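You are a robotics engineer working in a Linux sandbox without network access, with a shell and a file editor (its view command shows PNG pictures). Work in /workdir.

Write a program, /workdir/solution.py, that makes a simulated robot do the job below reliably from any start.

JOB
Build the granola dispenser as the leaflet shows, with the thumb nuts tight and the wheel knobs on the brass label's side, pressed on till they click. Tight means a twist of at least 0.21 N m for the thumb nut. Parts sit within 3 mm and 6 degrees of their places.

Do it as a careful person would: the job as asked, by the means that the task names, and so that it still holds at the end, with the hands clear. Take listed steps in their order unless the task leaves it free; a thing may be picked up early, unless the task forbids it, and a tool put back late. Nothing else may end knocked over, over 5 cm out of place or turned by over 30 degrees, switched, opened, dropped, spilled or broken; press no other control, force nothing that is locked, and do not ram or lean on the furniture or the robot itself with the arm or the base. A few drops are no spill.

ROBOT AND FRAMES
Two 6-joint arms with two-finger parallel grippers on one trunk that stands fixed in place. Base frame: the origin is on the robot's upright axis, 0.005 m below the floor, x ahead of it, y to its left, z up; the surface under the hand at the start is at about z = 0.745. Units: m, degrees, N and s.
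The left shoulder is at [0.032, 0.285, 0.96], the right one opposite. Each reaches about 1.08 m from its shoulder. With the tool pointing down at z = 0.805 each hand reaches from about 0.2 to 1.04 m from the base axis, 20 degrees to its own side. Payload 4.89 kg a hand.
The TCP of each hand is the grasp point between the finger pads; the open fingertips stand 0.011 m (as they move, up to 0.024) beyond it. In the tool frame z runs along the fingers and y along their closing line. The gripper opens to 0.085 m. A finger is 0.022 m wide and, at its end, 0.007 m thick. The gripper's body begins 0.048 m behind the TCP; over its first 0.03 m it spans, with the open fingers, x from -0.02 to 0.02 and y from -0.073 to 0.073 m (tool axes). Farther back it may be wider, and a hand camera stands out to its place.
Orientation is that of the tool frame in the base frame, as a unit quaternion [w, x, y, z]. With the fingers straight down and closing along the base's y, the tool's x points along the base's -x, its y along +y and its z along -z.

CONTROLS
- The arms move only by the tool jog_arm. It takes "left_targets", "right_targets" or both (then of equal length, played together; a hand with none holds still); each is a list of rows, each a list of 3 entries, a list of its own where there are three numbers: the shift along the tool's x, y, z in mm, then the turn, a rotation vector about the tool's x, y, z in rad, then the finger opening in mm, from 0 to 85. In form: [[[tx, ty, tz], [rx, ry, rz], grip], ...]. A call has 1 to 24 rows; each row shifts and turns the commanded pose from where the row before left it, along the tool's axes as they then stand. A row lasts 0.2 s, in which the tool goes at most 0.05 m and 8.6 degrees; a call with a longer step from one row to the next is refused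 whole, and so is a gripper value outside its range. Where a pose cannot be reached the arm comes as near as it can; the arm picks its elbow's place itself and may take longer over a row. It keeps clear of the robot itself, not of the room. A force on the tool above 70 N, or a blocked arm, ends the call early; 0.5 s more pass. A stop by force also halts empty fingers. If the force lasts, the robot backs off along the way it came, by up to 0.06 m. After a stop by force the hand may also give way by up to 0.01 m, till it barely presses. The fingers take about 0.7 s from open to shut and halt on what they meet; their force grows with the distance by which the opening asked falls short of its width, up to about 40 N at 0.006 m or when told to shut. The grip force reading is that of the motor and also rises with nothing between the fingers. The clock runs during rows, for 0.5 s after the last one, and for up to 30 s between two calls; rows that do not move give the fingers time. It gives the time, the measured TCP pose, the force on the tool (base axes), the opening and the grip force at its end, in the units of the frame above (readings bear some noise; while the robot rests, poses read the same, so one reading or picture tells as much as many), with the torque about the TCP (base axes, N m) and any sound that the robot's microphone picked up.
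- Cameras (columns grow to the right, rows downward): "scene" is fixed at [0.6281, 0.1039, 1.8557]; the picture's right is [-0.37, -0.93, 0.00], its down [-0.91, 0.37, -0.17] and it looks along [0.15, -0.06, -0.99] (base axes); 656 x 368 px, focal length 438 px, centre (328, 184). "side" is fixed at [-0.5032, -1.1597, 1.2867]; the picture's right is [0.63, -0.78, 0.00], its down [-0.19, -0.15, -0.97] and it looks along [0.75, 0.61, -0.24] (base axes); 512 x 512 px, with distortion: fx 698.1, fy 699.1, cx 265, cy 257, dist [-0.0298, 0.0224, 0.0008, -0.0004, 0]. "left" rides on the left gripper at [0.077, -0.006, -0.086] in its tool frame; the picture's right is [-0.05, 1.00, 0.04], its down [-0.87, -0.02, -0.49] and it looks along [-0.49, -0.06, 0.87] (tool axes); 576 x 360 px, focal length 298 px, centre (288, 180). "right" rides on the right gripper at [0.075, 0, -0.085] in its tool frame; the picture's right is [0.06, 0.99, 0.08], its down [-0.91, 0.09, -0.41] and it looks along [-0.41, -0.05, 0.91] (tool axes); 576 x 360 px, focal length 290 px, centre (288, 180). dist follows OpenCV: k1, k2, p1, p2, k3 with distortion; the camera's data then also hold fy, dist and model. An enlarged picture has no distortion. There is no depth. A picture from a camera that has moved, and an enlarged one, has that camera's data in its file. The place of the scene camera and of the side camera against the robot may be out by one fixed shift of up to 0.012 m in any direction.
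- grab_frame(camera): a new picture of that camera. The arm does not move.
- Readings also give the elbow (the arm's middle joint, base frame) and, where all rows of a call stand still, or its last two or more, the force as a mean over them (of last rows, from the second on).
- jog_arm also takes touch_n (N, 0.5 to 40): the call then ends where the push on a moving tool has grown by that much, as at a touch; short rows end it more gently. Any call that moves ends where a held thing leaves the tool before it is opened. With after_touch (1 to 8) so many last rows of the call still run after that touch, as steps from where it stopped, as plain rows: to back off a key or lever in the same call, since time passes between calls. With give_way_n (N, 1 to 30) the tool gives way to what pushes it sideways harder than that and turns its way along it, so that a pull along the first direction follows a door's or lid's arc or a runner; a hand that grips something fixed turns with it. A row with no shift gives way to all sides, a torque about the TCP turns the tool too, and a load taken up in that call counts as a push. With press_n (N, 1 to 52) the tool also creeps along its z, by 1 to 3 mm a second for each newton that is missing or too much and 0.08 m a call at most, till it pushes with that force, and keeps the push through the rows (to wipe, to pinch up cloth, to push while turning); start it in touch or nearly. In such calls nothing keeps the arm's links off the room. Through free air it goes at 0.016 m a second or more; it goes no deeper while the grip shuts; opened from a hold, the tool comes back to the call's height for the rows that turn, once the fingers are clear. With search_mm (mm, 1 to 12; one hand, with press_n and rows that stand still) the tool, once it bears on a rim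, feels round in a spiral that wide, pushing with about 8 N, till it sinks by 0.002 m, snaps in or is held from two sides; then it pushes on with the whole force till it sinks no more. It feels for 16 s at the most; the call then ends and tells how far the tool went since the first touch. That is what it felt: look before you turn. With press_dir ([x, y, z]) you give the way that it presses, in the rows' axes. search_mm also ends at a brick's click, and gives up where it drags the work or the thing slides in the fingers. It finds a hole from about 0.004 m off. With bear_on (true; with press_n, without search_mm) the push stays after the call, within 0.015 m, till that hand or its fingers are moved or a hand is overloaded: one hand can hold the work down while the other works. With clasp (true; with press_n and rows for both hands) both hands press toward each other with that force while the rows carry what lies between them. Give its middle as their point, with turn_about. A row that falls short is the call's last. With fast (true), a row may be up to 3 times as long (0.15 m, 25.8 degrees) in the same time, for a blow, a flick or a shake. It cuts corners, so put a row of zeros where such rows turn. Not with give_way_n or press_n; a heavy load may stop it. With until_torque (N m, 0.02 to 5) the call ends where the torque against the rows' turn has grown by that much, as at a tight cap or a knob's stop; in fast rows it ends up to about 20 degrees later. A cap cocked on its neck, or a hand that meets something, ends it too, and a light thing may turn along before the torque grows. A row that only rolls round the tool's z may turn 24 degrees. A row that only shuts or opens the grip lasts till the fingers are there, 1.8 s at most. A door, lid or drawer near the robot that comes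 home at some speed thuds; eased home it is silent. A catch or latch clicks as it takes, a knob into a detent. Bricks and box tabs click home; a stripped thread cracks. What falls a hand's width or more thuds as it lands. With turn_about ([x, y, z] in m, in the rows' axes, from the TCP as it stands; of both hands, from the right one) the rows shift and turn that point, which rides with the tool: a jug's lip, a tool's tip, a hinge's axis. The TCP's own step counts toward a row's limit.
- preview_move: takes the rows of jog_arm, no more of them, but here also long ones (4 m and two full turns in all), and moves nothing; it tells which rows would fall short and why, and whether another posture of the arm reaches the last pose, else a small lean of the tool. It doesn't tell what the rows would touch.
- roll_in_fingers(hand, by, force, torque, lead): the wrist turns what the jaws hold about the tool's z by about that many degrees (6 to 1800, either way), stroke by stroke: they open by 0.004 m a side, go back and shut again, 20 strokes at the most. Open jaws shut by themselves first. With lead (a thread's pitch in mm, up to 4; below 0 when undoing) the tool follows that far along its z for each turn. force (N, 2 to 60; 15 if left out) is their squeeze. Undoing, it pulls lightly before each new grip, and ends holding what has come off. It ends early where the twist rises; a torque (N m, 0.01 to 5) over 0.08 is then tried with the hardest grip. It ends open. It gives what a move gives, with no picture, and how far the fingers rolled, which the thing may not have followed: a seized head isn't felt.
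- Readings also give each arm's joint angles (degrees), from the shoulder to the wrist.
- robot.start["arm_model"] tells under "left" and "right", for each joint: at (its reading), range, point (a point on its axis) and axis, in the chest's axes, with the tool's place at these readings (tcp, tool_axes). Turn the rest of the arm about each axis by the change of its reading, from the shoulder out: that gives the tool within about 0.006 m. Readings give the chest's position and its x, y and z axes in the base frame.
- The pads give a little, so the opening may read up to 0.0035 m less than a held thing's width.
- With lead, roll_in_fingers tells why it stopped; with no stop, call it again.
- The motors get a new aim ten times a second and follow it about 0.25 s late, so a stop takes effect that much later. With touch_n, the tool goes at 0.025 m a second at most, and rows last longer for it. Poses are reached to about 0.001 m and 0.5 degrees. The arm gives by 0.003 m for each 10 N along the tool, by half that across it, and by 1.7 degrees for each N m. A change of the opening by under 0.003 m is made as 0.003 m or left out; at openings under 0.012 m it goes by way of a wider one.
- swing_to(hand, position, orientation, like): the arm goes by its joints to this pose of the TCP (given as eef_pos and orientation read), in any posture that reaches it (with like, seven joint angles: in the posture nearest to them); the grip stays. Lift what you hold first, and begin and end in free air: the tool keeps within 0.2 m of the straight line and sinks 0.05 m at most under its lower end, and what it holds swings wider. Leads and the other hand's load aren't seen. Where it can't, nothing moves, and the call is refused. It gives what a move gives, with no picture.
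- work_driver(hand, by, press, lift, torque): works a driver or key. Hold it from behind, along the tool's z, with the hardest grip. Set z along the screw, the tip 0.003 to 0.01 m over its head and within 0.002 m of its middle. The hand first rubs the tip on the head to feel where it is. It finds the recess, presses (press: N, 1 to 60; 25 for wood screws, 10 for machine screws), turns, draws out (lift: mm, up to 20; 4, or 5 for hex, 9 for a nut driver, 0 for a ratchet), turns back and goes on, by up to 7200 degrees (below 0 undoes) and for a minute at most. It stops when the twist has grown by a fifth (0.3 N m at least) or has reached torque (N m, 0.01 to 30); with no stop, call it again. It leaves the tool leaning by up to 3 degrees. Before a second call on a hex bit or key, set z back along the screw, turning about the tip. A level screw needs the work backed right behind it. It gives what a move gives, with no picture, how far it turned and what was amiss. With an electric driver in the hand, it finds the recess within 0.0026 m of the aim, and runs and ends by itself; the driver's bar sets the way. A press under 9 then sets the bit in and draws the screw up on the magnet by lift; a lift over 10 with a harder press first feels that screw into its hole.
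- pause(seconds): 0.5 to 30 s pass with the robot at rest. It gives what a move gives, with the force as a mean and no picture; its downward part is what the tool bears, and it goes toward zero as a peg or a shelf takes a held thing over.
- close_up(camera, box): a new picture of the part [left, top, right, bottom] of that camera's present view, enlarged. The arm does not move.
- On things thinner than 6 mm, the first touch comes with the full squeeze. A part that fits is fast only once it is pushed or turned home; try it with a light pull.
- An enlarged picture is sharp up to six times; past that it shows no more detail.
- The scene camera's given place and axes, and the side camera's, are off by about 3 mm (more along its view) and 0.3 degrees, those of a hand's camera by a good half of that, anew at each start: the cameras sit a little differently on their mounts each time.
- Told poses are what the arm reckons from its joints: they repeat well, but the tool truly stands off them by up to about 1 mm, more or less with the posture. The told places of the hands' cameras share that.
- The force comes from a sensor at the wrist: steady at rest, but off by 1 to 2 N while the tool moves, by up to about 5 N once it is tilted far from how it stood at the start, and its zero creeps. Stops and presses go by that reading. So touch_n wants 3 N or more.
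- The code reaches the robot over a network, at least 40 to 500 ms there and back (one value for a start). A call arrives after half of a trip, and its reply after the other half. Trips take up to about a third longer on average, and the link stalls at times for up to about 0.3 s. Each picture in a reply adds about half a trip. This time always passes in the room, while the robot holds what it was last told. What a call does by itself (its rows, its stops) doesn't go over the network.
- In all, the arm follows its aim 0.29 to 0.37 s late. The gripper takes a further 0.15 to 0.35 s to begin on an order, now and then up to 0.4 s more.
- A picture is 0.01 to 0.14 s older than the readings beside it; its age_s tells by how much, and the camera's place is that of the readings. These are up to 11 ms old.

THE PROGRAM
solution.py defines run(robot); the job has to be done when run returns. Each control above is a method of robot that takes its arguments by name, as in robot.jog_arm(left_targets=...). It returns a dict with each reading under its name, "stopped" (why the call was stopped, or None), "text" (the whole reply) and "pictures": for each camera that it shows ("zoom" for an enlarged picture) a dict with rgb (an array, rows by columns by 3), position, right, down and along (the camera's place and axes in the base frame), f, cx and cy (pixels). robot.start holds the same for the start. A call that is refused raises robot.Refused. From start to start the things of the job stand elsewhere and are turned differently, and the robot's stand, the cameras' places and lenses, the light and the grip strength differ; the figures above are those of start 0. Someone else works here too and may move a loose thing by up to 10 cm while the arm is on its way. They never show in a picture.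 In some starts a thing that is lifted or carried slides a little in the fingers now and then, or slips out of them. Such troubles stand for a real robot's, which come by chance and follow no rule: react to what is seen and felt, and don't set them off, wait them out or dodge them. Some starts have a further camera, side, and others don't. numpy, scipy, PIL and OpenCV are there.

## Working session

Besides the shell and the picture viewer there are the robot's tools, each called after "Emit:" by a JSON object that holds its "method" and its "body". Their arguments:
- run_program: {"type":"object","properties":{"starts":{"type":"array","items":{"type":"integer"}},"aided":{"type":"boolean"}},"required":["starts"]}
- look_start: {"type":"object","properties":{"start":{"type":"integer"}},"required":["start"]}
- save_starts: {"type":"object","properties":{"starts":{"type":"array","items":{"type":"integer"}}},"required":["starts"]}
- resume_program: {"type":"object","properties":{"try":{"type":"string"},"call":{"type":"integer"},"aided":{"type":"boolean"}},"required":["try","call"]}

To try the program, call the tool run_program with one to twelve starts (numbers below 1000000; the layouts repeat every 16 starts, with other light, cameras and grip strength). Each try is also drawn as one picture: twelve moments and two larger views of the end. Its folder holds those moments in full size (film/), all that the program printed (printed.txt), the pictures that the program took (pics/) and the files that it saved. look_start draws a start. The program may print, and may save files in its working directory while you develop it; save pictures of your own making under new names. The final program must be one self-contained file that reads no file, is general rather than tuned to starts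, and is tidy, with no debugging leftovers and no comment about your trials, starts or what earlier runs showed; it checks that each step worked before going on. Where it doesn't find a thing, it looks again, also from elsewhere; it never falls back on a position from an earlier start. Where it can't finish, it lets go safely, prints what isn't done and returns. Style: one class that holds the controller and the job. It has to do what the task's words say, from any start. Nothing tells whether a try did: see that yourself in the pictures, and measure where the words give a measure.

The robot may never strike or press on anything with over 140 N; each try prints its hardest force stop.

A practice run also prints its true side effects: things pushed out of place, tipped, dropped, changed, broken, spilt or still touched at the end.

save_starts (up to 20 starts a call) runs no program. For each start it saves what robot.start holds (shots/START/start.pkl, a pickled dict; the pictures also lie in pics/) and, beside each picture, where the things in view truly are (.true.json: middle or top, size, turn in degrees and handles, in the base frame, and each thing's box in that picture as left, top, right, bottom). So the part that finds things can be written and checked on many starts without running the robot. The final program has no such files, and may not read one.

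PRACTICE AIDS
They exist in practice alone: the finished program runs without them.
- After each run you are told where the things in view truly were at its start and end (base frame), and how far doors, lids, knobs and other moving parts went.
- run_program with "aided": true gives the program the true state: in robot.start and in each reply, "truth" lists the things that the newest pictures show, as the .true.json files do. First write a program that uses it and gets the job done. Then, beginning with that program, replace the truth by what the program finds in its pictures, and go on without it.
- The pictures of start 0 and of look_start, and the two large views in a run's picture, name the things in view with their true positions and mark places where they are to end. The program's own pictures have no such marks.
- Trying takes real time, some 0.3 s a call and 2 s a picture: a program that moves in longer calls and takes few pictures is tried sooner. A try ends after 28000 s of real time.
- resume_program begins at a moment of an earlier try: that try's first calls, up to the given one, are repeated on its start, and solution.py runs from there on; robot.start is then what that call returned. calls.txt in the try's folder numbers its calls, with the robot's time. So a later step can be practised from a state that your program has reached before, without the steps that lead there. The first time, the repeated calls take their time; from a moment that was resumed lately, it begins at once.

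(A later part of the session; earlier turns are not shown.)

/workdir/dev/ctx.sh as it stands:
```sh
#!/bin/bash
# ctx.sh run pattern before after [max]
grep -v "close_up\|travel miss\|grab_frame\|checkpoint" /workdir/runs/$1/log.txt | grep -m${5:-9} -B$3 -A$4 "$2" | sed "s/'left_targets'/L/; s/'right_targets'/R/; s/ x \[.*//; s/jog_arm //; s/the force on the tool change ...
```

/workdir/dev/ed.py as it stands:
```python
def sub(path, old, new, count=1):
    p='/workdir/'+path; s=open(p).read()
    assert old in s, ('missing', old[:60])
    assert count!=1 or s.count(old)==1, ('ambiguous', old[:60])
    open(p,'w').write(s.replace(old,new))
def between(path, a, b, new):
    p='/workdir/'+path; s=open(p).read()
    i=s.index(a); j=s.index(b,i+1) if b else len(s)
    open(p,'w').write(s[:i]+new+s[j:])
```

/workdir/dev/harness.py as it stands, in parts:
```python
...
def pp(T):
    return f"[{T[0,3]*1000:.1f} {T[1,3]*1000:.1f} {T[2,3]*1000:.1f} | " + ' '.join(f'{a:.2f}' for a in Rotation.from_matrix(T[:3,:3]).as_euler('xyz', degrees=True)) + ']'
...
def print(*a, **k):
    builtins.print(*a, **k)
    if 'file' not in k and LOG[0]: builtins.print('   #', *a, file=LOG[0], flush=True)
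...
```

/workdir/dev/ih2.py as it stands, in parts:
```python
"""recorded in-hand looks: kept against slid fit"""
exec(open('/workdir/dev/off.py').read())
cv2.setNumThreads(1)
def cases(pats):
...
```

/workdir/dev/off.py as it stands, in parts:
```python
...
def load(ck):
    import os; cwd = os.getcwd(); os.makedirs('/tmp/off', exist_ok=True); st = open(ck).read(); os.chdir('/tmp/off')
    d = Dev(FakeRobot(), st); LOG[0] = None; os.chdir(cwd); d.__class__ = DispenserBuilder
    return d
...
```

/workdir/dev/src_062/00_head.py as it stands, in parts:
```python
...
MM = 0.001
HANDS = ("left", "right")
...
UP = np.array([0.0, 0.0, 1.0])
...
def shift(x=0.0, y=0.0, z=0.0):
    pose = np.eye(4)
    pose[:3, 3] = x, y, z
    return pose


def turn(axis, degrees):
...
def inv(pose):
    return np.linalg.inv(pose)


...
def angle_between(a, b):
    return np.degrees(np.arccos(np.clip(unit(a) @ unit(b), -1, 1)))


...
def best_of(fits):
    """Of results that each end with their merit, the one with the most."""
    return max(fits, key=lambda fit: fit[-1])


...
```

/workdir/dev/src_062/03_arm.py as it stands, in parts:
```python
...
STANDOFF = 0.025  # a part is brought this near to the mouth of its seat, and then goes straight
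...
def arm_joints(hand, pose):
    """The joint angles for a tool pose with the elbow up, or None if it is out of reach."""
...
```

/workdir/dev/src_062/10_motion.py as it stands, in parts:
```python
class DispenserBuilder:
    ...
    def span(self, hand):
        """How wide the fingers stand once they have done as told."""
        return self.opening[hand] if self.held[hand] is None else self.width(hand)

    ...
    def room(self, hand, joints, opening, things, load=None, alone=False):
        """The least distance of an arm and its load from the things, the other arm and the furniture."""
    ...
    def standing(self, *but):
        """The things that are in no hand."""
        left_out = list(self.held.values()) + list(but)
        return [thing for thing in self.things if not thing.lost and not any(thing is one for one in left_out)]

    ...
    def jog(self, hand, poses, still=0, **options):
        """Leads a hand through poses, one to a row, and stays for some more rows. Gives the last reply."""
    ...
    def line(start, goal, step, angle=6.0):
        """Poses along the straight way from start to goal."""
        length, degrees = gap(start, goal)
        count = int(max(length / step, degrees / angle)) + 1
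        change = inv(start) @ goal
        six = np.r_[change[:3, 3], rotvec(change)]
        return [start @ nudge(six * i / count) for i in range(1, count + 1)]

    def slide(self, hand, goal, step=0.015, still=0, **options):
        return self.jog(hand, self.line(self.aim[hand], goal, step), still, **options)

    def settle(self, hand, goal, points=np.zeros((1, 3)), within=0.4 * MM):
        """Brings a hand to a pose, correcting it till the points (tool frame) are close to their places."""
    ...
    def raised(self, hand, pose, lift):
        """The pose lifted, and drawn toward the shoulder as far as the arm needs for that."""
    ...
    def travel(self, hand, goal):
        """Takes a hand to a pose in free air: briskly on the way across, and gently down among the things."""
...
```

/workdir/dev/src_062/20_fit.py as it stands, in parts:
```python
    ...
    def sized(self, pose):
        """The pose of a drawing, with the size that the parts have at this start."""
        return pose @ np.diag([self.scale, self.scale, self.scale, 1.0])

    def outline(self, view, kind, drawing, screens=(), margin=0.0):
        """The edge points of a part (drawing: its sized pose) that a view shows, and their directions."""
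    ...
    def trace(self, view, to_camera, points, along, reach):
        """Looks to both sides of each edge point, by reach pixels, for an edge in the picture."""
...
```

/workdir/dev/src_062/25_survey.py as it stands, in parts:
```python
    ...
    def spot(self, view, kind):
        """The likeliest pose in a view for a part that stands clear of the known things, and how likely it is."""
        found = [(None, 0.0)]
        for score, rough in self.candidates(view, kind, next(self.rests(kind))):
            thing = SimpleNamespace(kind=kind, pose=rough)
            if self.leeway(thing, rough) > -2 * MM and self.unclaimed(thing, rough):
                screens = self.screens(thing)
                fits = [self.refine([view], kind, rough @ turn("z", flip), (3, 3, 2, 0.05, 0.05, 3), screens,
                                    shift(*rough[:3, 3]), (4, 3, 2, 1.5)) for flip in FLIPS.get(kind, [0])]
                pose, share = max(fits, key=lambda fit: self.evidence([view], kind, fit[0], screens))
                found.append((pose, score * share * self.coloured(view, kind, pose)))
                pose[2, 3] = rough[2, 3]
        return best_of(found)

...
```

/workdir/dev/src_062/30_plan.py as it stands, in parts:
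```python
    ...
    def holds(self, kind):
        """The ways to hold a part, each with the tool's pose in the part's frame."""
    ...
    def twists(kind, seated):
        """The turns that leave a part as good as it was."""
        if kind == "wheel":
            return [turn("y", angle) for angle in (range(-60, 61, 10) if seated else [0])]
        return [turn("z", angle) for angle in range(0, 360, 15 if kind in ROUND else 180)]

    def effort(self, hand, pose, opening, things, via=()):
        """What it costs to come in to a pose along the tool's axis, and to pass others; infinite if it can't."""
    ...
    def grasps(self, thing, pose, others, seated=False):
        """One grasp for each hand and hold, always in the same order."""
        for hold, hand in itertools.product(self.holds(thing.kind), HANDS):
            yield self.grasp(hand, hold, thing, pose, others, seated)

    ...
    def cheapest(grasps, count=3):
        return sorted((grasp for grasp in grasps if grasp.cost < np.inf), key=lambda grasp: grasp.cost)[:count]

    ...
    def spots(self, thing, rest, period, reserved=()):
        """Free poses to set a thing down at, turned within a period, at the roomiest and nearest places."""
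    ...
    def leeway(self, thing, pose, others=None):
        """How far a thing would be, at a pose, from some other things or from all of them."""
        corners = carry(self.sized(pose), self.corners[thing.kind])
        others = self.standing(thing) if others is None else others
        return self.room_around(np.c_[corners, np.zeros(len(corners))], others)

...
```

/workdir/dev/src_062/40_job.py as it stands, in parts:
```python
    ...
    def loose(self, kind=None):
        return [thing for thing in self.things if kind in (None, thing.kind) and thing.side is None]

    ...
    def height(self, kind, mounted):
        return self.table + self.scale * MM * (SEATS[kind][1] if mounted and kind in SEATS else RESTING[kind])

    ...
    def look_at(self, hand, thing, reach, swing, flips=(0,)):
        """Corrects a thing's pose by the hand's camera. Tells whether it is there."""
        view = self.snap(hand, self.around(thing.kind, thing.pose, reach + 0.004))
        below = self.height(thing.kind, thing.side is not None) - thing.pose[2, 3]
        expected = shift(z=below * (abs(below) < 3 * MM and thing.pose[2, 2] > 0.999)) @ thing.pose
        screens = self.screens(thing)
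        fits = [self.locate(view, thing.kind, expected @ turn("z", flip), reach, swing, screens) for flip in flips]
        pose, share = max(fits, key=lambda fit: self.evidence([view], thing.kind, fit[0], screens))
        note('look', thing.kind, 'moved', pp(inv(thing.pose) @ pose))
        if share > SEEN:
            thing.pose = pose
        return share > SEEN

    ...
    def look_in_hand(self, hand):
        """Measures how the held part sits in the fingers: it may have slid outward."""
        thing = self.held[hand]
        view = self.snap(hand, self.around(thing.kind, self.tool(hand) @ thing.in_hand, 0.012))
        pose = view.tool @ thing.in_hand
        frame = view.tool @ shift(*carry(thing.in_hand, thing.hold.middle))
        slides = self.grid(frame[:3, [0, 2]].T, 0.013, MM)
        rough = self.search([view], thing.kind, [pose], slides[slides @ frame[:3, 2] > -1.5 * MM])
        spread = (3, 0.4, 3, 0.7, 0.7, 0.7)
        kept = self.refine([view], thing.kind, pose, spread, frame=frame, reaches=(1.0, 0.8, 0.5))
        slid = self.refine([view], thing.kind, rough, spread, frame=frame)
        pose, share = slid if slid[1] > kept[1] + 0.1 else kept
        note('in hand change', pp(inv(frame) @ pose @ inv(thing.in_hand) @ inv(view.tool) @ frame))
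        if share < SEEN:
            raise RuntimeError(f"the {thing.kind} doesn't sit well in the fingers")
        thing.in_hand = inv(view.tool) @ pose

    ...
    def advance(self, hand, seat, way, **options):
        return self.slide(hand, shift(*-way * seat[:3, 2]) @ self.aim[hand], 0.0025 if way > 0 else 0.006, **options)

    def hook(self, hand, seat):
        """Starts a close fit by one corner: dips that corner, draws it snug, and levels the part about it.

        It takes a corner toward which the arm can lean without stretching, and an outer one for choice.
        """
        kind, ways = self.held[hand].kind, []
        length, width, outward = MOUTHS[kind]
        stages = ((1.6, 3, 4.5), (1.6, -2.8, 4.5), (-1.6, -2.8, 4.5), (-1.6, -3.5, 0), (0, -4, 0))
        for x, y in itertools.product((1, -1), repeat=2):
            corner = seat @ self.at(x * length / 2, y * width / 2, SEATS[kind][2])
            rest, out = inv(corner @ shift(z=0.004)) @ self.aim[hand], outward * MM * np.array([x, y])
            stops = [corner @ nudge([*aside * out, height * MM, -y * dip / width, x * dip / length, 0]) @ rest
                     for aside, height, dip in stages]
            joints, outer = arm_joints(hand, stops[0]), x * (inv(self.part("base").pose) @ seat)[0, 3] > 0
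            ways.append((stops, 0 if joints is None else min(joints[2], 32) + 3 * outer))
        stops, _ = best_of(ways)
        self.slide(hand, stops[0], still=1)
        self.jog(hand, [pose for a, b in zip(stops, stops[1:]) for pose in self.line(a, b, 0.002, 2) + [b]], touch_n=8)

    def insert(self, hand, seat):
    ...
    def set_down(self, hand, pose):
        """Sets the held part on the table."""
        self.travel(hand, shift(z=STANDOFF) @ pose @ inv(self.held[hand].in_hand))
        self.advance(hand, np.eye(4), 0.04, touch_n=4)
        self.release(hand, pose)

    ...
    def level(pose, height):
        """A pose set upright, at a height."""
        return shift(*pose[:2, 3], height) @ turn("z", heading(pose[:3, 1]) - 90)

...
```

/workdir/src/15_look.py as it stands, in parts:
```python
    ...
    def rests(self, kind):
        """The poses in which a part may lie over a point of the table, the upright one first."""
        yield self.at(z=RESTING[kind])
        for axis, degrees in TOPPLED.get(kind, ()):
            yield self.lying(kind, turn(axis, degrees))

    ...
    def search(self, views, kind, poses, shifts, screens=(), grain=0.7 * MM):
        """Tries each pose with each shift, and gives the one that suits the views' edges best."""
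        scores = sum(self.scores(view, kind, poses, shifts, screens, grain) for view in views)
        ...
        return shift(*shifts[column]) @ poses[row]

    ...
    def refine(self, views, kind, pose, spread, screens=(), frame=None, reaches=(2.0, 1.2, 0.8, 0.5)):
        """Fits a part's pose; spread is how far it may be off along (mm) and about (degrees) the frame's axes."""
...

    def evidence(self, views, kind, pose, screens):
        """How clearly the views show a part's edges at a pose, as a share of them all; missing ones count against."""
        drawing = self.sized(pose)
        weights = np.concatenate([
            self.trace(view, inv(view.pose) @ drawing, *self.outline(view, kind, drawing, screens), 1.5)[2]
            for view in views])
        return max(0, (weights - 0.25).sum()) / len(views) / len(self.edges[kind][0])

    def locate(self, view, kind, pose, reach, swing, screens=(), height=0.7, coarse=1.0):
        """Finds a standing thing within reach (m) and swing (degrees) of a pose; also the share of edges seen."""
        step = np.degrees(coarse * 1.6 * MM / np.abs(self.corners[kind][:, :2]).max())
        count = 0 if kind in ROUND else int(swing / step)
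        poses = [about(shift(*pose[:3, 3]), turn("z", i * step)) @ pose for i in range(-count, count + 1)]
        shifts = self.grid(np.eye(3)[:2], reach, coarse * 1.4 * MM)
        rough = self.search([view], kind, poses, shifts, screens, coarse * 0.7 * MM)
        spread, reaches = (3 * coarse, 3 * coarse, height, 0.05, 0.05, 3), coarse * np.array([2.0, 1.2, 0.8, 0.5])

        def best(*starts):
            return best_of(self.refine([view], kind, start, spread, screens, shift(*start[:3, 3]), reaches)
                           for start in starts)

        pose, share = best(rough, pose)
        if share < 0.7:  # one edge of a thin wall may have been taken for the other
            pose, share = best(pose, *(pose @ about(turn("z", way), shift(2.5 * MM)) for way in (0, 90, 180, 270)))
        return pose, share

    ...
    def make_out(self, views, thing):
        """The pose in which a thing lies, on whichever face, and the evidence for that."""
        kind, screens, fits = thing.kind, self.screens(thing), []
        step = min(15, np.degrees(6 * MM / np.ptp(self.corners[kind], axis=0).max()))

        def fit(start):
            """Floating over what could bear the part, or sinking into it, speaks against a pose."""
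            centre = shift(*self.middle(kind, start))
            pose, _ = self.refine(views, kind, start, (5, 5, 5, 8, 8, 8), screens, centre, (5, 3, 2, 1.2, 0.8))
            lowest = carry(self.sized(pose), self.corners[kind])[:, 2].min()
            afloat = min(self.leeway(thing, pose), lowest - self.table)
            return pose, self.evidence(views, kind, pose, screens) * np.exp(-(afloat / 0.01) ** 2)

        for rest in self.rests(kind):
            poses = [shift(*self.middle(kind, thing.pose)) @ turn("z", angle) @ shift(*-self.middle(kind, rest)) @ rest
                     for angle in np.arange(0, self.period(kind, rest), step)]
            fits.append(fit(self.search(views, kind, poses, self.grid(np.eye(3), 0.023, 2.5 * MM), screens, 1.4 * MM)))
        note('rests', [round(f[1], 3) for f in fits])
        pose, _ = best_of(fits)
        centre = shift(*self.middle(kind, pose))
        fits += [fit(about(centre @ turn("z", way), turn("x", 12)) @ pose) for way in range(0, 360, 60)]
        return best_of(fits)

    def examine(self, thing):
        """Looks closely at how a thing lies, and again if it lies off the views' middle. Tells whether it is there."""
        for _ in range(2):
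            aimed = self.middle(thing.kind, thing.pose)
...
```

```bash
cd /workdir && python3 - <<'E'
exec(open('dev/ed.py').read())
between('src/15_look.py','''    def evidence(self''','''    def locate(self''','''    def evidence(self, views, kind, pose, screens):
        """How clearly the views show a part's edges at a pose, as a share of them all.

        Missing edges count against it, and those that fall together count once.
        """
        drawing, points, total = self.sized(pose), self.edges[kind][0], 0.0
        for view in views:
            found, _, weight = self.trace(view, inv(view.pose) @ drawing, *self.outline(view, kind, drawing, screens), 1.5)
            total += ((weight - 0.25) / (cdist(found, found) < 2).sum(1)).sum()
        return total / len(views) / (1 / (cdist(points, points) < MM).sum(1)).sum()

    def clearest(self, view, kind, fits, screens=()):
        """Of fits, each a pose and the share of edges seen, the one that a view bears out best."""
        return max(fits, key=lambda fit: self.evidence([view], kind, fit[0], screens) * (2 + fit[1]))

''')
sub('src/15_look.py','''            found, _, weight = self.trace(view, inv(view.pose) @ drawing, *self.outline(view, kind, drawing, screens), 1.5)
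''','''            shown = self.outline(view, kind, drawing, screens)
            found, _, weight = self.trace(view, inv(view.pose) @ drawing, *shown, 1.5)
''')
sub('src/15_look.py','return pose, self.evidence(views, kind, pose, screens) * np.exp','return pose, max(0, self.evidence(views, kind, pose, screens)) * np.exp')
sub('src/25_survey.py','max(fits, key=lambda fit: self.evidence([view], kind, fit[0], screens))','self.clearest(view, kind, fits, screens)')
sub('src/40_job.py','max(fits, key=lambda fit: self.evidence([view], thing.kind, fit[0], screens))','self.clearest(view, thing.kind, fits, screens)')
between('src/40_job.py','''        rough = self.search([view], thing.kind, [pose], slides[''','''        note('in hand change\'''','''        outward, upright = slides @ frame[:3, 2] > -1.5 * MM, np.linalg.norm(slides[:, :2], axis=1) < 2.5 * MM
        starts = [pose] + [self.search([view], thing.kind, [pose], slides[ways]) for ways in (outward, upright)]
        fits = [self.refine([view], thing.kind, start, (3, 0.4, 3, 0.7, 0.7, 0.7), (), frame, (1.2, 0.8, 0.5))
                for start in starts]
        pose, share = self.clearest(view, thing.kind, fits)
''')
sub('src/40_job.py','it may have slid outward.','it may have slid outward or down.')
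E
dev/lg.sh 062_start140 441 452 | cut -c1-170
cat > dev/ih4.py <<'E'
exec(open('/workdir/dev/ih2.py').read().split("if __name__")[0])
N=[]
def note(*a): N.append(a)
cnt=0
for c in cases(sys.argv[1:]):
    d=c.d; d.snap=lambda *a:c.v; d.tool=lambda h:c.v.tool; cnt+=1
    d.held[c.hand]=SimpleNamespace(kind=c.kind,hold=c.hold,in_hand=inv(c.hold.pose))
    try: d.look_in_hand(c.hand)
    except RuntimeError as e: builtins.print(c.run,c.n,e)
    b=np.array([float(x) for x in re.findall(r'-?\d+\.\d+',N[-1][1])])
    if np.abs(b-c.was).max()>1.0: builtins.print(c.run,c.n,c.kind,c.hold.tilt,c.was,b,c.short,flush=True)
builtins.print(cnt)
E
export OMP_NUM_THREADS=1; (timeout 570 python3 dev/ih4.py "033*" "037*"  > /tmp/h0 2>&1 & timeout 570 python3 dev/ih4.py "052*" "057*" "062*" > /tmp/h1 2>&1; wait); cat /tmp/h0 /tmp/h1
```

```text
441 {L: 6} 1313.1 l [0.7318, -0.1869, 1.0806] F[0.6, 0.5, 1.1] M[-0.05, 0.13, -0.02] w0.0542 g48.8 
442 {L: 6, touch_n: 12} 1317.5 l [0.7397, -0.1936, 1.0042] F[0.1, 0.3, 0.8] M[-0.03, 0.05, 0.0] w0.0542 g48.6 
443 {L: 4} 1319.3 l [0.7394, -0.1932, 0.9836] F[0.2, 0.0, 1.5] M[0.06, 0.05, 0.01] w0.0542 g48.5 
   # miss [0.4 -0.1 0.4 | 0.03 0.00 0.23]
444 {L: 2} 1320.7 l [0.7393, -0.1932, 0.9836] F[0.1, 0.1, 1.6] M[0.04, 0.01, 0.01] w0.0542 g48.5 
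   # at mouth [0.1 0.1 15.8 | -0.05 -0.00 0.22]
445 {L: 3} 1322.2 l [0.7301, -0.1792, 0.9848] F[-0.2, -0.2, 0.5] M[0.07, 0.0, 0.02] w0.0542 g48.0 
446 {L: 20, touch_n: 8} 1325.8 l [0.7355, -0.188, 0.9825] F[-0.3, 0.2, 1.3] M[-0.03, -0.11, 0.01] w0.0542 g48.5 stopped in row 14: TOUCH (line)
447 pause {seconds: 0.5} 1327.1 
   # after hook [-0.7 -1.7 14.7 | -3.35 -2.01 0.02]
448 {L: 8, touch_n: 6} 1329.2 l [0.7358, -0.1872, 0.9739] F[-0.1, 1.1, 2.7] M[0.11, 0.03, 0.02] w0.0542 g48.9 stopped in row 7: TOUCH (line)
449 pause {seconds: 0.5} 1330.5 
   # after descent [-0.4 -0.5 6.4 | -3.15 -1.99 0.17]
450 {L: 7, press_n: 7, press_dir: [0.34, 0.0, 0.94]} 1332.9 l [0.7359, -0.1876, 0.9739] F[-1.0, 1.9, 7.2] M[0.33, 0.14, 0.03] w0.0542 g48.8 
   # after press [-0.5 -0.7 6.4 | -3.04 -1.87 0.18]
451 {L: 3, press_n: 8, press_dir: [0.34, 0.0, 0.94], search_mm: 3} 1350.0 l [0.7357, -0.1893, 0.9734] F[1.4, 5.1, 8.3] M[0.72, -0.01, -0.01] w0.0542 g48.5 the left tool w
   # after search [0.4 -1.3 5.9 | -2.47 -2.30 0.39]
452 {L: 6} 1352.2 l [0.7351, -0.1908, 1.0006] F[-0.6, 0.2, -0.1] M[0.01, -0.07, 0.0] w0.0542 g48.7 
   # Trying again: the hopper doesnt go in.
/033_start92 217 wheel 0 [-1.3  -0.2   0.8  -0.08  0.29 -0.13] [-0.5  -0.4  -0.3  -0.09 -0.32 -0.03] -0.6
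/033_start95 416 lid -20 [ 0.    0.   -0.2  -0.15  0.1  -0.19] [ 1.5  -0.1  -0.8  -0.2   0.42  0.11] 0.2
/033_start99 251 wheel 30 [-0.1  -0.3   0.8  -0.11  0.34 -0.09] [ 0.8  -0.2  -0.6   0.02  0.64 -0.04] -0.4
037_start114 466 knob -45 [ 1.3  -0.1  -1.    0.06  0.77 -0.06] [ 0.7  -0.1   0.1   0.11 -0.22 -0.11] -0.0
361
052_start115 77 dish -20 [ 2.2  -0.1   4.9  -0.12 -1.66 -0.27] [ 2.1  -0.1   5.2   0.18 -0.54 -0.07] -0.7
062_start140 542 lid -30 [ 1.1   0.   -1.2  -0.02 -0.11  0.02] [ 1.7  -0.    3.4   0.1  -0.17  0.17] 4.1
062_start141 466 lid 20 [-0.4  -0.   -0.    0.02 -0.63  0.03] [-1.4  -0.1   2.3   0.12 -0.28  0.04] 0.4
062_start145 495 hopper -45 [ 0.6   0.1  -0.2   0.02 -0.2  -0.12] [ 5.2   0.    3.9  -0.07  0.09 -0.09] 16.5
062_start146 589 knob -45 [-1.5  -0.2   0.8  -0.07  1.7   0.08] [-0.8  -0.   -0.7  -0.09  0.23  0.09] -1.6
292
```

```bash
cd /workdir && python3 - <<'E'
exec(open('dev/ed.py').read())
between('src/15_look.py','''    def clearest(self''','''    def locate(self''','''    def clearest(self, view, kind, fits, screens=(), favour=0.0):
        """Of fits, each a pose and the share of edges seen, the one that a view bears out best; favour helps the first."""
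        return max(fits, key=lambda fit: self.evidence([view], kind, fit[0], screens)
                   * (2 + fit[1] + favour * (fit is fits[0])))

''')
sub('src/15_look.py','''"""Of fits, each a pose and the share of edges seen, the one that a view bears out best; favour helps the first."""''','''"""Of fits (pose and share of edges seen), the one that a view bears out best. Favour goes to the first."""''')
sub('src/40_job.py','self.clearest(view, thing.kind, fits)\n','self.clearest(view, thing.kind, fits, favour=0.25)\n')
sub('src/40_job.py','''        stops, _ = best_of(ways)
        self.slide(hand, stops[0], still=1)
        self.jog(hand, [pose for a, b in zip(stops, stops[1:]) for pose in self.line(a, b, 0.002, 2) + [b]], touch_n=8)
''','''        (stops, _), before = best_of(ways), self.aim[hand]
        self.slide(hand, stops[0], still=1)
        way = [pose for a, b in zip(stops, stops[1:]) for pose in self.line(a, b, 0.002, 2) + [b]]
        if self.jog(hand, way, touch_n=8)["stopped"]:
            self.settle(hand, before)
''')
E
grep -h "after hook" runs/0[356]*/log.txt | awk '{gsub(/[\[\]]/,""); a=$8*$8+$9*$9; if (a>1) n++; t++} END {print n, t}'
for f in runs/03[378]*/log.txt runs/0[56]*/log.txt; do grep -A12 "after hook" $f | grep "#" | awk -v f=${f:5:12} '/after hook/{gsub(/[\[\]]/,""); on=($8*$8+$9*$9>1); if(on) printf "\n%s hook %s %s %s:",f,$6,$8,$9; next} on&&/after|result/{gsub(/[\[\]]/,""); printf " %s %s", $3, $6}'; done; echo
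cat > /tmp/a.py <<'E'
exec(open('/workdir/dev/off.py').read())
d=load(sorted(glob.glob('runs/062_start145/ck*'))[-1]); hand='right'; t=d.held[hand]
for p in ([t.pose]+d.spots(t,next(d.rests(t.kind)),360))[:3]:
    g=shift(z=STANDOFF)@p@inv(t.in_hand); j=arm_joints(hand,g)
    builtins.print(pp(p),d.effort(hand,p@inv(t.in_hand),t.hold.opening,d.standing()),j,j is not None and [(o.kind,round(d.room(hand,j,d.span(hand),[o],t),4)) for o in d.standing() if d.room(hand,j,d.span(hand),[o],t)<.02])
E
python3 /tmp/a.py
```

```text
16 187

033_start97/ hook 18.4 -5.34 4.45: descent 11.9 press 11.6 search 3.4
033_start97/ hook 17.1 -5.80 5.27: descent 17.0 press 16.5 search 15.9
037_start111 hook 17.5 -4.69 3.86: descent 11.1 press 11.1 search 11.0
052_start115 hook 16.3 -4.04 3.95: descent 16.4 press 16.2 search 15.8
054_start127 hook 18.5 -4.38 3.78: descent 12.1 press 11.9 search 11.6
054_start127 hook 18.1 -4.64 3.78: descent 12.0 press 11.9 search 3.4
054_start127 hook 17.9 -4.72 4.01: descent 11.4 press 11.4 search 11.2
054_start127 hook 17.7 -4.80 3.54: descent 11.7 press 11.7 search 3.5
054_start127 hook 17.7 -4.67 3.86: descent 11.9 press 11.8 search 11.8
054_start127 hook 17.9 -4.35 3.65: descent 11.9 press 11.8 search 11.7
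054_start127 hook 17.0 -4.54 3.77: descent 11.9 press 11.9 search 10.5
054_start127 hook 17.5 -4.44 3.75: descent 16.4 press 16.1 search 16.1
062_start140 hook 14.7 -3.35 -2.01: descent 6.4 press 6.4 search 5.9
062_start143 hook 17.9 -5.85 4.86: descent 17.9 press 13.2 search 13.0
062_start145 hook 17.1 -4.92 5.39: descent 16.9 press 16.5 search 16.1
062_start145 hook 16.7 -5.67 5.33: descent 16.8 press 16.6 search 16.3
[1063.6 -117.1 741.2 | 0.04 -0.01 -119.90] 3.250140852552997 None False
[720.0 180.0 740.7 | 0.00 0.00 0.00] inf None False
[720.0 180.0 740.7 | 0.00 0.00 20.00] inf None False
```

```bash
cd /workdir && python3 - <<'E'
exec(open('dev/ed.py').read())
sub('src/40_job.py','''        self.travel(hand, shift(z=STANDOFF) @ pose @ inv(self.held[hand].in_hand))
        self.advance(hand, np.eye(4), 0.04, touch_n=4)
''','''        goal = pose @ inv(self.held[hand].in_hand)
        self.travel(hand, self.raised(hand, goal, STANDOFF))
        way = self.line(self.aim[hand], goal, 0.0025) + self.line(goal, shift(z=-0.015) @ goal, 0.0025)
        self.jog(hand, way, touch_n=4)
''')
E
W=150 dev/ctx.sh 062_start143 "after hook.* 17.9" 16 32 1 | grep -v "pause\|miss"; W=150 dev/ctx.sh 062_start144 "chute slipped" 14 1 1
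```

```text
   # fit chute [489] share 0.84 [801.2 -132.7 809.3 | -0.01 -0.01 87.18]
   # look chute moved [0.4 -1.0 -0.1 | 0.00 -0.00 -0.20]
   # fit hopper [490] share 0.63 [710.1 -213.3 909.9 | -0.50 0.56 -92.38]
   # fit hopper [490] share 0.94 [710.1 -213.3 910.0 | -0.50 0.11 -92.34]
   # in hand change [1.0 -0.0 0.3 | 0.48 -0.10 0.06]
491 {R: 9} 1416.5 r [0.8003, -0.1361, 1.1608] F[1.1, -1.6, -0.7] w0.0581 g38.8 
492 {R: 9, touch_n: 12} 1423.2 r [0.801, -0.1365, 1.0224] F[0.9, -1.4, 0.1] w0.0581 g38.9 
493 {R: 4} 1424.8 r [0.8007, -0.1364, 1.0011] F[1.3, -0.7, -0.1] w0.0581 g38.6 
494 {R: 2} 1426.0 r [0.8007, -0.1364, 1.0011] F[1.3, -0.7, 0.1] w0.0581 g38.8 
495 {R: 2} 1427.2 r [0.8014, -0.1364, 1.0021] F[0.9, -0.3, -0.8] w0.0581 g38.7 
   # at mouth [0.2 0.5 16.2 | -0.02 -0.07 -0.03]
496 {R: 3} 1428.6 r [0.8138, -0.148, 1.005] F[0.3, -1.9, -1.9] w0.0581 g39.1 
497 {R: 20, touch_n: 8} 1430.2 r [0.8131, -0.1482, 1.0025] F[1.2, -0.7, 0.0] w0.0581 g38.5 stopped in row 5: TOUCH
   # after hook [1.9 1.4 17.9 | -5.85 4.86 -0.33]
499 {R: 10, touch_n: 6} 1432.8 r [0.8129, -0.1484, 1.0025] F[1.7, -0.8, 0.9] w0.0581 g38.6 stopped in row 3: TOUCH
   # after descent [2.1 1.4 17.9 | -5.85 4.86 -0.33]
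501 {R: 10, press_n: 7, press_dir: [-0.34, -0.01, 0.94]} 1436.7 r [0.8122, -0.1477, 0.9978] F[1.5, -1.2, 7.2] w0.0581 g38.4 
   # after press [1.7 0.9 13.2 | -5.66 4.69 -0.27]
502 {R: 3, press_n: 8, press_dir: [-0.34, -0.01, 0.94], search_mm: 3} 1453.7 r [0.8144, -0.1469, 0.9976] F[0.2, -1.5, 9.1] w0.0581 g38.6 the right too
   # after search [0.7 2.8 13.0 | -5.56 4.94 1.70]
503 {R: 5} 1455.6 r [0.8147, -0.1462, 1.0174] F[0.8, -1.6, -0.6] w0.0581 g38.4 
504 {R: 9, touch_n: 12} 1462.4 r [0.7117, -0.2168, 1.0233] F[2.2, -0.2, -0.4] w0.0581 g37.9 
   # fit chute [505] share 0.81 [801.0 -132.7 809.4 | -0.01 -0.01 88.28]
   # look chute moved [0.0 0.2 0.1 | 0.00 -0.00 1.09]
   # fit hopper [506] share 0.33 [711.2 -212.5 911.1 | -0.51 0.65 -92.83]
   # fit hopper [506] share 0.91 [711.4 -213.4 902.8 | -0.31 0.16 -92.93]
   # in hand change [-2.9 -0.1 7.5 | -0.21 0.15 0.07]
507 {R: 9} 1466.4 r [0.8011, -0.136, 1.1693] F[1.0, -1.3, -0.4] w0.0581 g38.0 
508 {R: 9, touch_n: 12} 1473.1 r [0.8013, -0.136, 1.0313] F[1.3, -0.6, 0.4] w0.0581 g38.8 
509 {R: 4} 1474.7 r [0.8012, -0.137, 1.0104] F[1.5, -0.6, -1.1] w0.0581 g38.6 
510 {R: 2} 1475.9 r [0.8015, -0.1358, 1.0098] F[1.0, -0.8, -0.8] w0.0581 g38.7 
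511 {R: 2} 1477.1 r [0.8015, -0.1359, 1.0098] F[1.0, -1.0, -1.0] w0.0581 g38.6 
512 {R: 2} 1478.2 r [0.8003, -0.1363, 1.0102] F[0.9, -1.4, -0.8] w0.0581 g38.4 
   # at mouth [-0.2 -0.9 16.2 | -0.17 0.24 -0.31]
513 {R: 3} 1479.7 r [0.8136, -0.148, 1.0123] F[0.1, -1.7, -0.5] w0.0581 g39.0 
514 {R: 21, touch_n: 8} 1484.8 r [0.7999, -0.1358, 1.0064] F[1.9, -1.5, 1.0] w0.0581 g38.6 stopped in row 21: TOUCH
   # after hook [-0.8 -1.0 12.4 | -0.06 0.32 -0.16]
516 {R: 7, touch_n: 6} 1487.3 r [0.8, -0.136, 1.0064] F[1.8, -0.3, 0.7] w0.0581 g38.7 stopped in row 3: TOUCH
   # after descent [-0.9 -1.2 12.4 | -0.14 0.40 -0.15]
518 {R: 9, press_n: 7, press_dir: [-0.35, -0.0, 0.94]} 1491.0 r [0.8002, -0.1363, 1.0063] F[0.9, -0.4, 5.5] w0.0581 g38.6 
207 {R: 3, touch_n: 12} 762.0 r [0.2702, -0.7404, 1.0807] F[0.0, -0.4, -0.9] w0.0657 g0.1 
208 {L: 24} 767.9 l [0.89, 0.6197, 1.0288] F[-1.2, -0.6, 1.6] w0.0552 g0.0 
209 {L: 10} 770.6 l [1.0282, 0.252, 0.9123] F[-0.5, -1.4, 1.1] w0.0552 g0.0 
210 {L: 4, touch_n: 12} 773.3 l [1.0279, 0.2519, 0.8744] F[-0.3, -1.3, 1.4] w0.0552 g0.1 
   # fit chute [211] share 0.92 [1090.5 275.0 745.4 | 0.00 -0.01 21.08]
   # look chute moved [1.2 -0.6 0.4 | -0.00 -0.01 0.03]
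212 {L: 3} 774.8 l [1.0535, 0.2607, 0.8499] F[-0.3, -1.7, 1.5] w0.0552 g0.0 
213 {L: 11, touch_n: 5} 777.7 l [1.0823, 0.2723, 0.8178] F[0.0, -1.2, 1.3] w0.0552 g0.1 
   # fit chute [214] share 0.98 [1090.6 275.0 745.2 | 0.00 -0.01 21.27]
   # look chute moved [0.1 -0.0 -0.2 | 0.00 -0.00 0.19]
215 {L: 2} 779.5 l [1.0827, 0.2721, 0.8181] F[0.1, -1.5, 1.3] w0.0412 g46.7 
   # width 0.0412 0.04137209891519888
216 {L: 23} 782.4 l [1.0512, 0.2379, 0.968] F[0.2, -1.2, 1.2] w0.0 g28.4 heard: thud | stopped in row 8: the held thing left the tool
217 pause {seconds: 0.5} 783.4 
   # Trying again: the chute slipped out of the fingers.
218 {L: 24} 789.0 l [0.5372, 0.8188, 1.1203] F[-0.6, -0.2, 0.8] w0.0 g28.2 
```

```bash
cd /workdir && grep -A2000 "hopper slipped" runs/062_start146/log.txt | grep "Trying\|examined\|spot\|plan cost\|width\|STEP" | cut -c1-110; W=150 dev/ctx.sh 062_start146 "nut doesn't go in" 90 0 1 | grep "#\|roll" | grep -v miss | cut -c1-150
```

```text
   # Trying again: the hopper slipped out of the fingers.
   # spot hopper 0.04
   # examined hopper 0.182 3 [803.5 -53.6 773.1 | 90.73 -0.11 105.65]
   # plan cost 18.17 right tilt 0 w 0.059 hopper direct False
   # width 0.0592 0.058987385520705524
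   # examined hopper 0.13 3 [611.5 28.2 769.4 | 90.00 0.51 59.83]
   # plan cost 18.01 left tilt 0 w 0.059 hopper direct False
   # width 0.0592 0.058987385520705524
   # examined hopper 0.134 3 [610.5 26.9 770.0 | 90.19 0.45 60.12]
   # plan cost 18.01 left tilt 0 w 0.059 hopper direct False
   # width 0.0592 0.058987385520705524
   # examined hopper 0.136 3 [610.7 27.7 769.9 | 90.11 0.32 59.87]
   # plan cost 18.01 left tilt 0 w 0.059 hopper direct False
   # width 0.0592 0.058987385520705524
   # examined hopper 0.13 3 [611.6 27.3 769.6 | 89.84 0.39 60.54]
   # plan cost 18.01 left tilt 0 w 0.059 hopper direct False
   # width 0.0592 0.058987385520705524
   # examined hopper 0.127 3 [611.4 27.2 769.8 | 90.13 0.47 60.05]
   # plan cost 18.01 left tilt 0 w 0.059 hopper direct False
   # width 0.0592 0.058987385520705524
   # examined hopper 0.134 3 [610.5 26.7 769.8 | 90.04 0.50 60.36]
   # plan cost 18.01 left tilt 0 w 0.059 hopper direct False
   # width 0.0592 0.058987385520705524
   # examined hopper 0.128 3 [611.0 26.9 769.7 | 90.20 0.52 60.54]
   # plan cost 18.01 left tilt 0 w 0.059 hopper direct False
   # width 0.0592 0.058987385520705524
   # examined hopper 0.128 3 [611.2 27.0 769.5 | 90.06 0.46 61.00]
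   # plan cost 18.01 left tilt 0 w 0.059 hopper direct False
   # width 0.0592 0.058987385520705524
   # examined hopper 0.132 3 [610.4 27.2 769.8 | 90.24 0.49 59.98]
   # plan cost 18.01 left tilt 0 w 0.059 hopper direct False
   # width 0.0592 0.058987385520705524
   # examined hopper 0.132 3 [610.4 27.2 769.6 | 90.11 0.46 60.23]
   # plan cost 18.01 left tilt 0 w 0.059 hopper direct False
   # width 0.0592 0.058987385520705524
   # examined hopper 0.133 3 [611.2 26.9 769.7 | 90.00 0.32 60.06]
   # plan cost 18.01 left tilt 0 w 0.059 hopper direct False
   # width 0.0592 0.058987385520705524
   # examined hopper 0.125 3 [611.1 27.0 769.6 | 90.19 0.47 60.25]
   # STEP add ('hopper', -1) False 2558.8 cpu 827
   # thread 1.3 150 [-1.2 0.5 11.3 | -0.07 0.10 -135.21]
   # thread 1.3 330 [1.6 -0.6 11.3 | 0.02 -0.25 -135.09]
   # fit bridge [293] share 0.83 [784.5 223.1 823.8 | 0.00 -0.01 141.89]
   # look bridge moved [-0.2 0.1 0.0 | 0.00 -0.00 -0.08]
   # fit nut [294] share 0.81 [766.6 307.4 873.6 | 0.11 0.70 6.93]
   # fit nut [294] share 0.81 [766.6 307.4 873.6 | 0.10 0.70 6.93]
   # in hand change [0.5 -0.1 -0.6 | -0.01 0.39 -0.00]
   # thread 0 0 [0.2 0.4 11.8 | 0.03 0.14 -135.02]
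   # thread 1.3 90 [0.1 1.7 11.9 | 0.03 0.14 -135.02]
   # thread 1.3 270 [-0.5 -1.2 11.4 | -0.09 0.14 -135.02]
   # thread 1.3 30 [0.8 1.0 11.8 | 0.03 0.14 -134.91]
   # thread 1.3 210 [-0.9 -0.3 11.6 | 0.03 0.14 -134.91]
   # thread 1.3 150 [-1.1 0.6 11.7 | -0.09 0.14 -134.91]
   # thread 1.3 330 [0.6 -0.2 11.4 | -0.11 -0.20 -135.02]
   # Trying again: the nut doesnt go in.
```

```bash
cd /workdir && grep -A420 "nut slipped" runs/062_start146/log.txt | grep "Trying\|examined\|spot\|plan cost\|width\|STEP\|rests\|in hand\|thread 0\|rolled\|fit nut" | grep "#" | cut -c1-130 | head -40; grep -h "thread 0 0" runs/062*/log.txt | awk '{print $7}' | awk '$1>5' | sort -n | tr '\n' ' '
```

```text
   # Trying again: the nut slipped out of the fingers.
   # spot nut 0.44
   # rests [np.float64(0.159), np.float64(0.066), np.float64(0.007), np.float64(0.204)]
   # examined nut 0.205 3 [713.0 -168.8 758.9 | -179.70 -0.01 -0.01]
   # plan cost 19.08 right tilt -45 w 0.029 nut direct False
   # fit nut [187] share 0.79 [712.4 -168.9 758.3 | 179.70 0.00 -179.96]
   # fit nut [190] share 0.92 [713.2 -168.7 757.9 | 179.71 0.00 -179.98]
   # width 0.0288 0.02901018960034698
   # rests [np.float64(0.0), np.float64(0.018), np.float64(0.185), np.float64(0.019)]
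   # examined nut 0.185 3 [667.7 -1.2 756.5 | 92.38 -0.02 -130.07]
   # plan cost 5.31 left tilt -38 w 0.029 nut direct False
   # fit nut [210] share 0.73 [667.1 -1.1 757.4 | -179.57 -87.62 138.43]
   # fit nut [213] share 0.87 [667.4 -0.6 757.9 | -179.57 -87.63 139.34]
   # width 0.0284 0.02901018960034698
   # rests [np.float64(0.205), np.float64(0.178), np.float64(0.0), np.float64(0.084)]
   # examined nut 0.207 3 [621.1 119.0 741.8 | -1.93 -3.90 -0.68]
   # plan cost 1.75 left tilt 0 w 0.029 nut direct True
   # fit nut [228] share 0.69 [621.1 119.3 741.8 | -0.85 -4.26 -15.70]
   # fit nut [231] share 0.55 [621.7 119.1 742.2 | -0.85 -4.26 -15.91]
   # width 0.0284 0.02901018960034698
   # fit nut [236] share 0.32 [715.2 328.5 915.2 | -0.13 -0.19 6.54]
   # fit nut [236] share 0.64 [718.4 328.8 912.7 | -0.08 0.08 6.53]
   # in hand change [-2.3 -0.1 0.4 | -0.05 0.21 0.01]
   # thread 0 0 [0.3 -0.1 11.6 | 0.26 -0.03 -135.09]
   # fit nut [294] share 0.81 [766.6 307.4 873.6 | 0.11 0.70 6.93]
   # fit nut [294] share 0.81 [766.6 307.4 873.6 | 0.10 0.70 6.93]
   # in hand change [0.5 -0.1 -0.6 | -0.01 0.39 -0.00]
   # thread 0 0 [0.2 0.4 11.8 | 0.03 0.14 -135.02]
   # Trying again: the nut doesn't go in.
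   # spot nut 0.68
   # rests [np.float64(0.202), np.float64(0.182), np.float64(0.0), np.float64(0.064)]
   # examined nut 0.206 3 [618.3 118.8 741.5 | -0.70 1.19 0.19]
   # plan cost 1.75 left tilt 0 w 0.029 nut direct True
   # fit nut [378] share 0.96 [618.1 118.7 742.9 | -0.99 0.97 -14.74]
   # fit nut [381] share 0.97 [618.5 119.0 743.1 | -0.98 0.97 -14.59]
   # width 0.0279 0.02901018960034698
   # fit nut [386] share 0.96 [714.2 329.7 912.7 | 0.12 -0.86 6.81]
   # fit nut [386] share 0.96 [714.3 329.7 912.6 | 0.10 -0.89 6.81]
   # in hand change [-0.6 -0.1 0.3 | -0.18 -0.81 0.00]
   # thread 0 0 [0.0 0.6 12.9 | -0.22 0.24 -134.62]
6.3 6.3 6.6 6.6 6.7 6.7 7.2 7.3 8.2 8.5 8.6 8.7 8.8 9.2 9.2 11.6 11.8 12.0 12.5 12.8 12.8 12.8 12.9 12.9 
```

```bash
cd /workdir && python3 - <<'E'
exec(open('dev/ed.py').read())
sub('src/15_look.py','''for way in range(0, 360, 60)]
        return best_of(fits)
''','''for way in range(0, 360, 60)]
        pose, evidence = best_of(fits)
        if angle_between(pose[:3, 2], UP) < 10 and self.leeway(thing, pose) > 0.004:  # nothing could prop it up
            pose = self.level(pose, self.height(kind, False))
        return pose, evidence
''')
E
cat dev/ri2.py; cat > /tmp/a.py <<'E'
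exec(open('/workdir/dev/off.py').read())
d=load(sorted(glob.glob('runs/062_start146/ck*'))[-1]); t=d.loose('hopper')[0]; others=d.standing(t)
for g in d.cheapest(d.grasps(t,t.pose,others),99): builtins.print(g.hand[0],round(g.hold.width*1000),g.hold.tilt,round(g.cost,1),round(angle_between(g.hold.pose[:3,2],-UP)),end=' | ')
builtins.print()
for h in d.holds('hopper'):
    if 40<angle_between(h.pose[:3,2],-UP)<61:
      for tw in d.twists('hopper',False):
        P=t.pose@tw@h.pose
        if angle_between(P[:3,2],-UP)<70: builtins.print(round(h.width*1000),h.tilt,pp(P),[arm_joints(x,P) for x in HANDS],[arm_joints(x,P@turn('z',180)) for x in HANDS])
E
python3 /tmp/a.py
```

```text
"""every toppled rest of a kind, at the places of the loose parts of some runs: can it be set upright?"""
exec(open('/workdir/dev/off.py').read())
cv2.setNumThreads(1)
def note(*a): pass
rng=np.random.default_rng(1)
for spec in sys.argv[2:]:
 k,idx=spec.split(':')
 for run in sys.argv[1].split(','):
  cks=sorted(glob.glob(f'runs/{run}/ck*'))
  d=[x for x in map(load,cks) if len(x.loose(k))==2][-1]
  for rest in [list(d.rests(k))[int(i)] for i in idx]:
    for t in d.loose(k):
        P=t.pose; t.pose=shift(*P[:2,3],d.table)@turn('z',rng.uniform(0,360))@rest; t0=time.time(); s=[]
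        for i in range(4):
            pl=d.cheapest(d.rightings(t),1)
            if not pl: s.append('NONE'); break
            p=pl[0]; a=round(angle_between(p.leave.pose[:3,2],UP)); s.append(f"{p.take.hand[0]}{p.take.hold.tilt}/w{p.take.hold.width*1000/d.scale:.0f}>{a}:{p.cost:.1f}")
            t.pose=shift(z=-.004)@p.leave.pose
            if a==0 or (a<=70 and k in('dish','lid')): break
        builtins.print(run,k,round(angle_between(rest[:3,2],UP)),'xy'[int(abs(rest[1,1])>.99 and rest[2,2]>-.9)],P[:2,3],' '.join(s),'t',round(time.time()-t0),flush=True)
        t.pose=P
l 59 0 4.0 90 | l 59 -10 4.1 100 | l 59 10 4.2 80 | l 59 -20 4.2 110 | l 59 -30 4.5 120 | r 59 0 4.6 90 | r 59 -10 4.6 100 | r 59 10 4.7 80 | l 59 -38 4.7 128 | r 59 -20 4.8 110 | r 59 0 4.8 90 | r 59 10 4.8 100 | r 59 -10 5.0 80 | r 59 20 5.0 110 | l 59 -45 5.0 135 | r 59 -30 5.1 120 | r 59 30 5.2 120 | r 59 -38 5.3 128 | l 59 -52 5.3 142 | r 59 38 5.5 128 | r 59 -45 5.6 135 | r 59 45 5.8 135 | l 59 20 5.8 70 | l 59 -60 5.8 150 | r 59 -52 5.9 142 | r 59 52 6.1 142 | r 59 20 6.3 70 | r 59 -60 6.4 150 | r 59 60 6.6 150 | r 59 -20 6.6 70 | l 59 30 6.8 60 | r 3 -45 6.9 45 | r 59 30 7.3 60 | r 3 45 7.3 45 | r 59 -30 7.6 60 | r 59 38 8.0 52 | r 3 -38 8.1 38 | r 59 -38 8.4 52 | r 3 38 8.5 38 | l 59 38 9.0 52 | 
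3 -45 [691.4 -69.5 778.8 | -179.33 -45.18 149.77] [None, array([ 9.5 , 61.63, 51.  , 74.51, 63.62, 30.19])] [None, array([   9.5 ,   61.63,   51.  ,   74.51,   63.62, -149.81])]
3 45 [735.1 6.9 778.0 | 179.33 45.18 -30.23] [None, array([  13.95,   76.76,   20.51,   61.02,   60.93, -145.81])] [None, array([13.95, 76.76, 20.51, 61.02, 60.93, 34.19])]
3 -52 [690.3 -68.9 778.7 | -179.40 -38.18 149.87] [None, array([10.57, 57.61, 57.6 , 84.04, 66.73, 33.91])] [None, array([  10.57,   57.61,   57.6 ,   84.04,   66.73, -146.09])]
3 52 [734.0 7.5 778.0 | 179.40 38.18 -30.13] [None, array([  15.02,   70.15,   32.67,   73.39,   64.48, -141.87])] [None, array([15.02, 70.15, 32.67, 73.39, 64.48, 38.13])]
3 -60 [688.6 -67.9 777.8 | -179.45 -30.18 149.97] [None, array([12.  , 53.7 , 64.35, 94.33, 70.76, 37.8 ])] [None, array([  12.  ,   53.7 ,   64.35,   94.33,   70.76, -142.2 ])]
3 60 [732.3 8.5 777.1 | 179.45 30.18 -30.03] [None, array([  16.45,   64.85,   42.44,   85.07,   69.03, -137.84])] [None, array([16.45, 64.85, 42.44, 85.07, 69.03, 42.16])]
3 -45 [735.1 6.9 778.0 | -179.33 -45.18 149.77] [None, array([13.95, 76.76, 20.51, 61.02, 60.93, 34.19])] [None, array([  13.95,   76.76,   20.51,   61.02,   60.93, -145.81])]
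3 45 [691.4 -69.5 778.8 | 179.33 45.18 -30.23] [None, array([   9.5 ,   61.63,   51.  ,   74.51,   63.62, -149.81])] [None, array([ 9.5 , 61.63, 51.  , 74.51, 63.62, 30.19])]
3 -52 [734.0 7.5 778.0 | -179.40 -38.18 149.87] [None, array([15.02, 70.15, 32.67, 73.39, 64.48, 38.13])] [None, array([  15.02,   70.15,   32.67,   73.39,   64.48, -141.87])]
3 52 [690.3 -68.9 778.7 | 179.40 38.18 -30.13] [None, array([  10.57,   57.61,   57.6 ,   84.04,   66.73, -146.09])] [None, array([10.57, 57.61, 57.6 , 84.04, 66.73, 33.91])]
3 -60 [732.3 8.5 777.1 | -179.45 -30.18 149.97] [None, array([16.45, 64.85, 42.44, 85.07, 69.03, 42.16])] [None, array([  16.45,   64.85,   42.44,   85.07,   69.03, -137.84])]
3 60 [688.6 -67.9 777.8 | 179.45 30.18 -30.03] [None, array([  12.  ,   53.7 ,   64.35,   94.33,   70.76, -142.2 ])] [None, array([12.  , 53.7 , 64.35, 94.33, 70.76, 37.8 ])]
59 -30 [616.8 24.0 798.4 | 179.45 30.18 -30.03] [None, array([  20.08,   49.16,   70.62,   98.9 ,   67.69, -134.2 ])] [array([24.85, 54.2 , 58.43, 82.51, 92.05, -4.48]), array([20.08, 49.16, 70.62, 98.9 , 67.69, 45.8 ])]
59 -38 [616.8 24.0 798.2 | 179.40 38.18 -30.13] [None, array([  18.48,   52.21,   65.99,   90.27,   62.82, -138.48])] [array([25.03, 60.38, 47.44, 69.7 , 92.55, -4.01]), array([18.48, 52.21, 65.99, 90.27, 62.82, 41.52])]
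59 -45 [617.1 23.8 797.6 | 179.33 45.18 -30.23] [None, array([  17.25,   55.35,   61.42,   82.07,   59.01, -142.7 ])] [array([25.16, 66.99, 35.84, 57.72, 92.92, -3.57]), array([17.25, 55.35, 61.42, 82.07, 59.01, 37.3 ])]
59 30 [616.8 24.0 798.4 | -179.45 -30.18 149.97] [array([24.85, 54.2 , 58.43, 82.51, 92.05, -4.48]), array([20.08, 49.16, 70.62, 98.9 , 67.69, 45.8 ])] [None, array([  20.08,   49.16,   70.62,   98.9 ,   67.69, -134.2 ])]
59 38 [616.8 24.0 798.2 | -179.40 -38.18 149.87] [array([25.03, 60.38, 47.44, 69.7 , 92.55, -4.01]), array([18.48, 52.21, 65.99, 90.27, 62.82, 41.52])] [None, array([  18.48,   52.21,   65.99,   90.27,   62.82, -138.48])]
59 45 [617.1 23.8 797.6 | -179.33 -45.18 149.77] [array([25.16, 66.99, 35.84, 57.72, 92.92, -3.57]), array([17.25, 55.35, 61.42, 82.07, 59.01, 37.3 ])] [None, array([  17.25,   55.35,   61.42,   82.07,   59.01, -142.7 ])]
```

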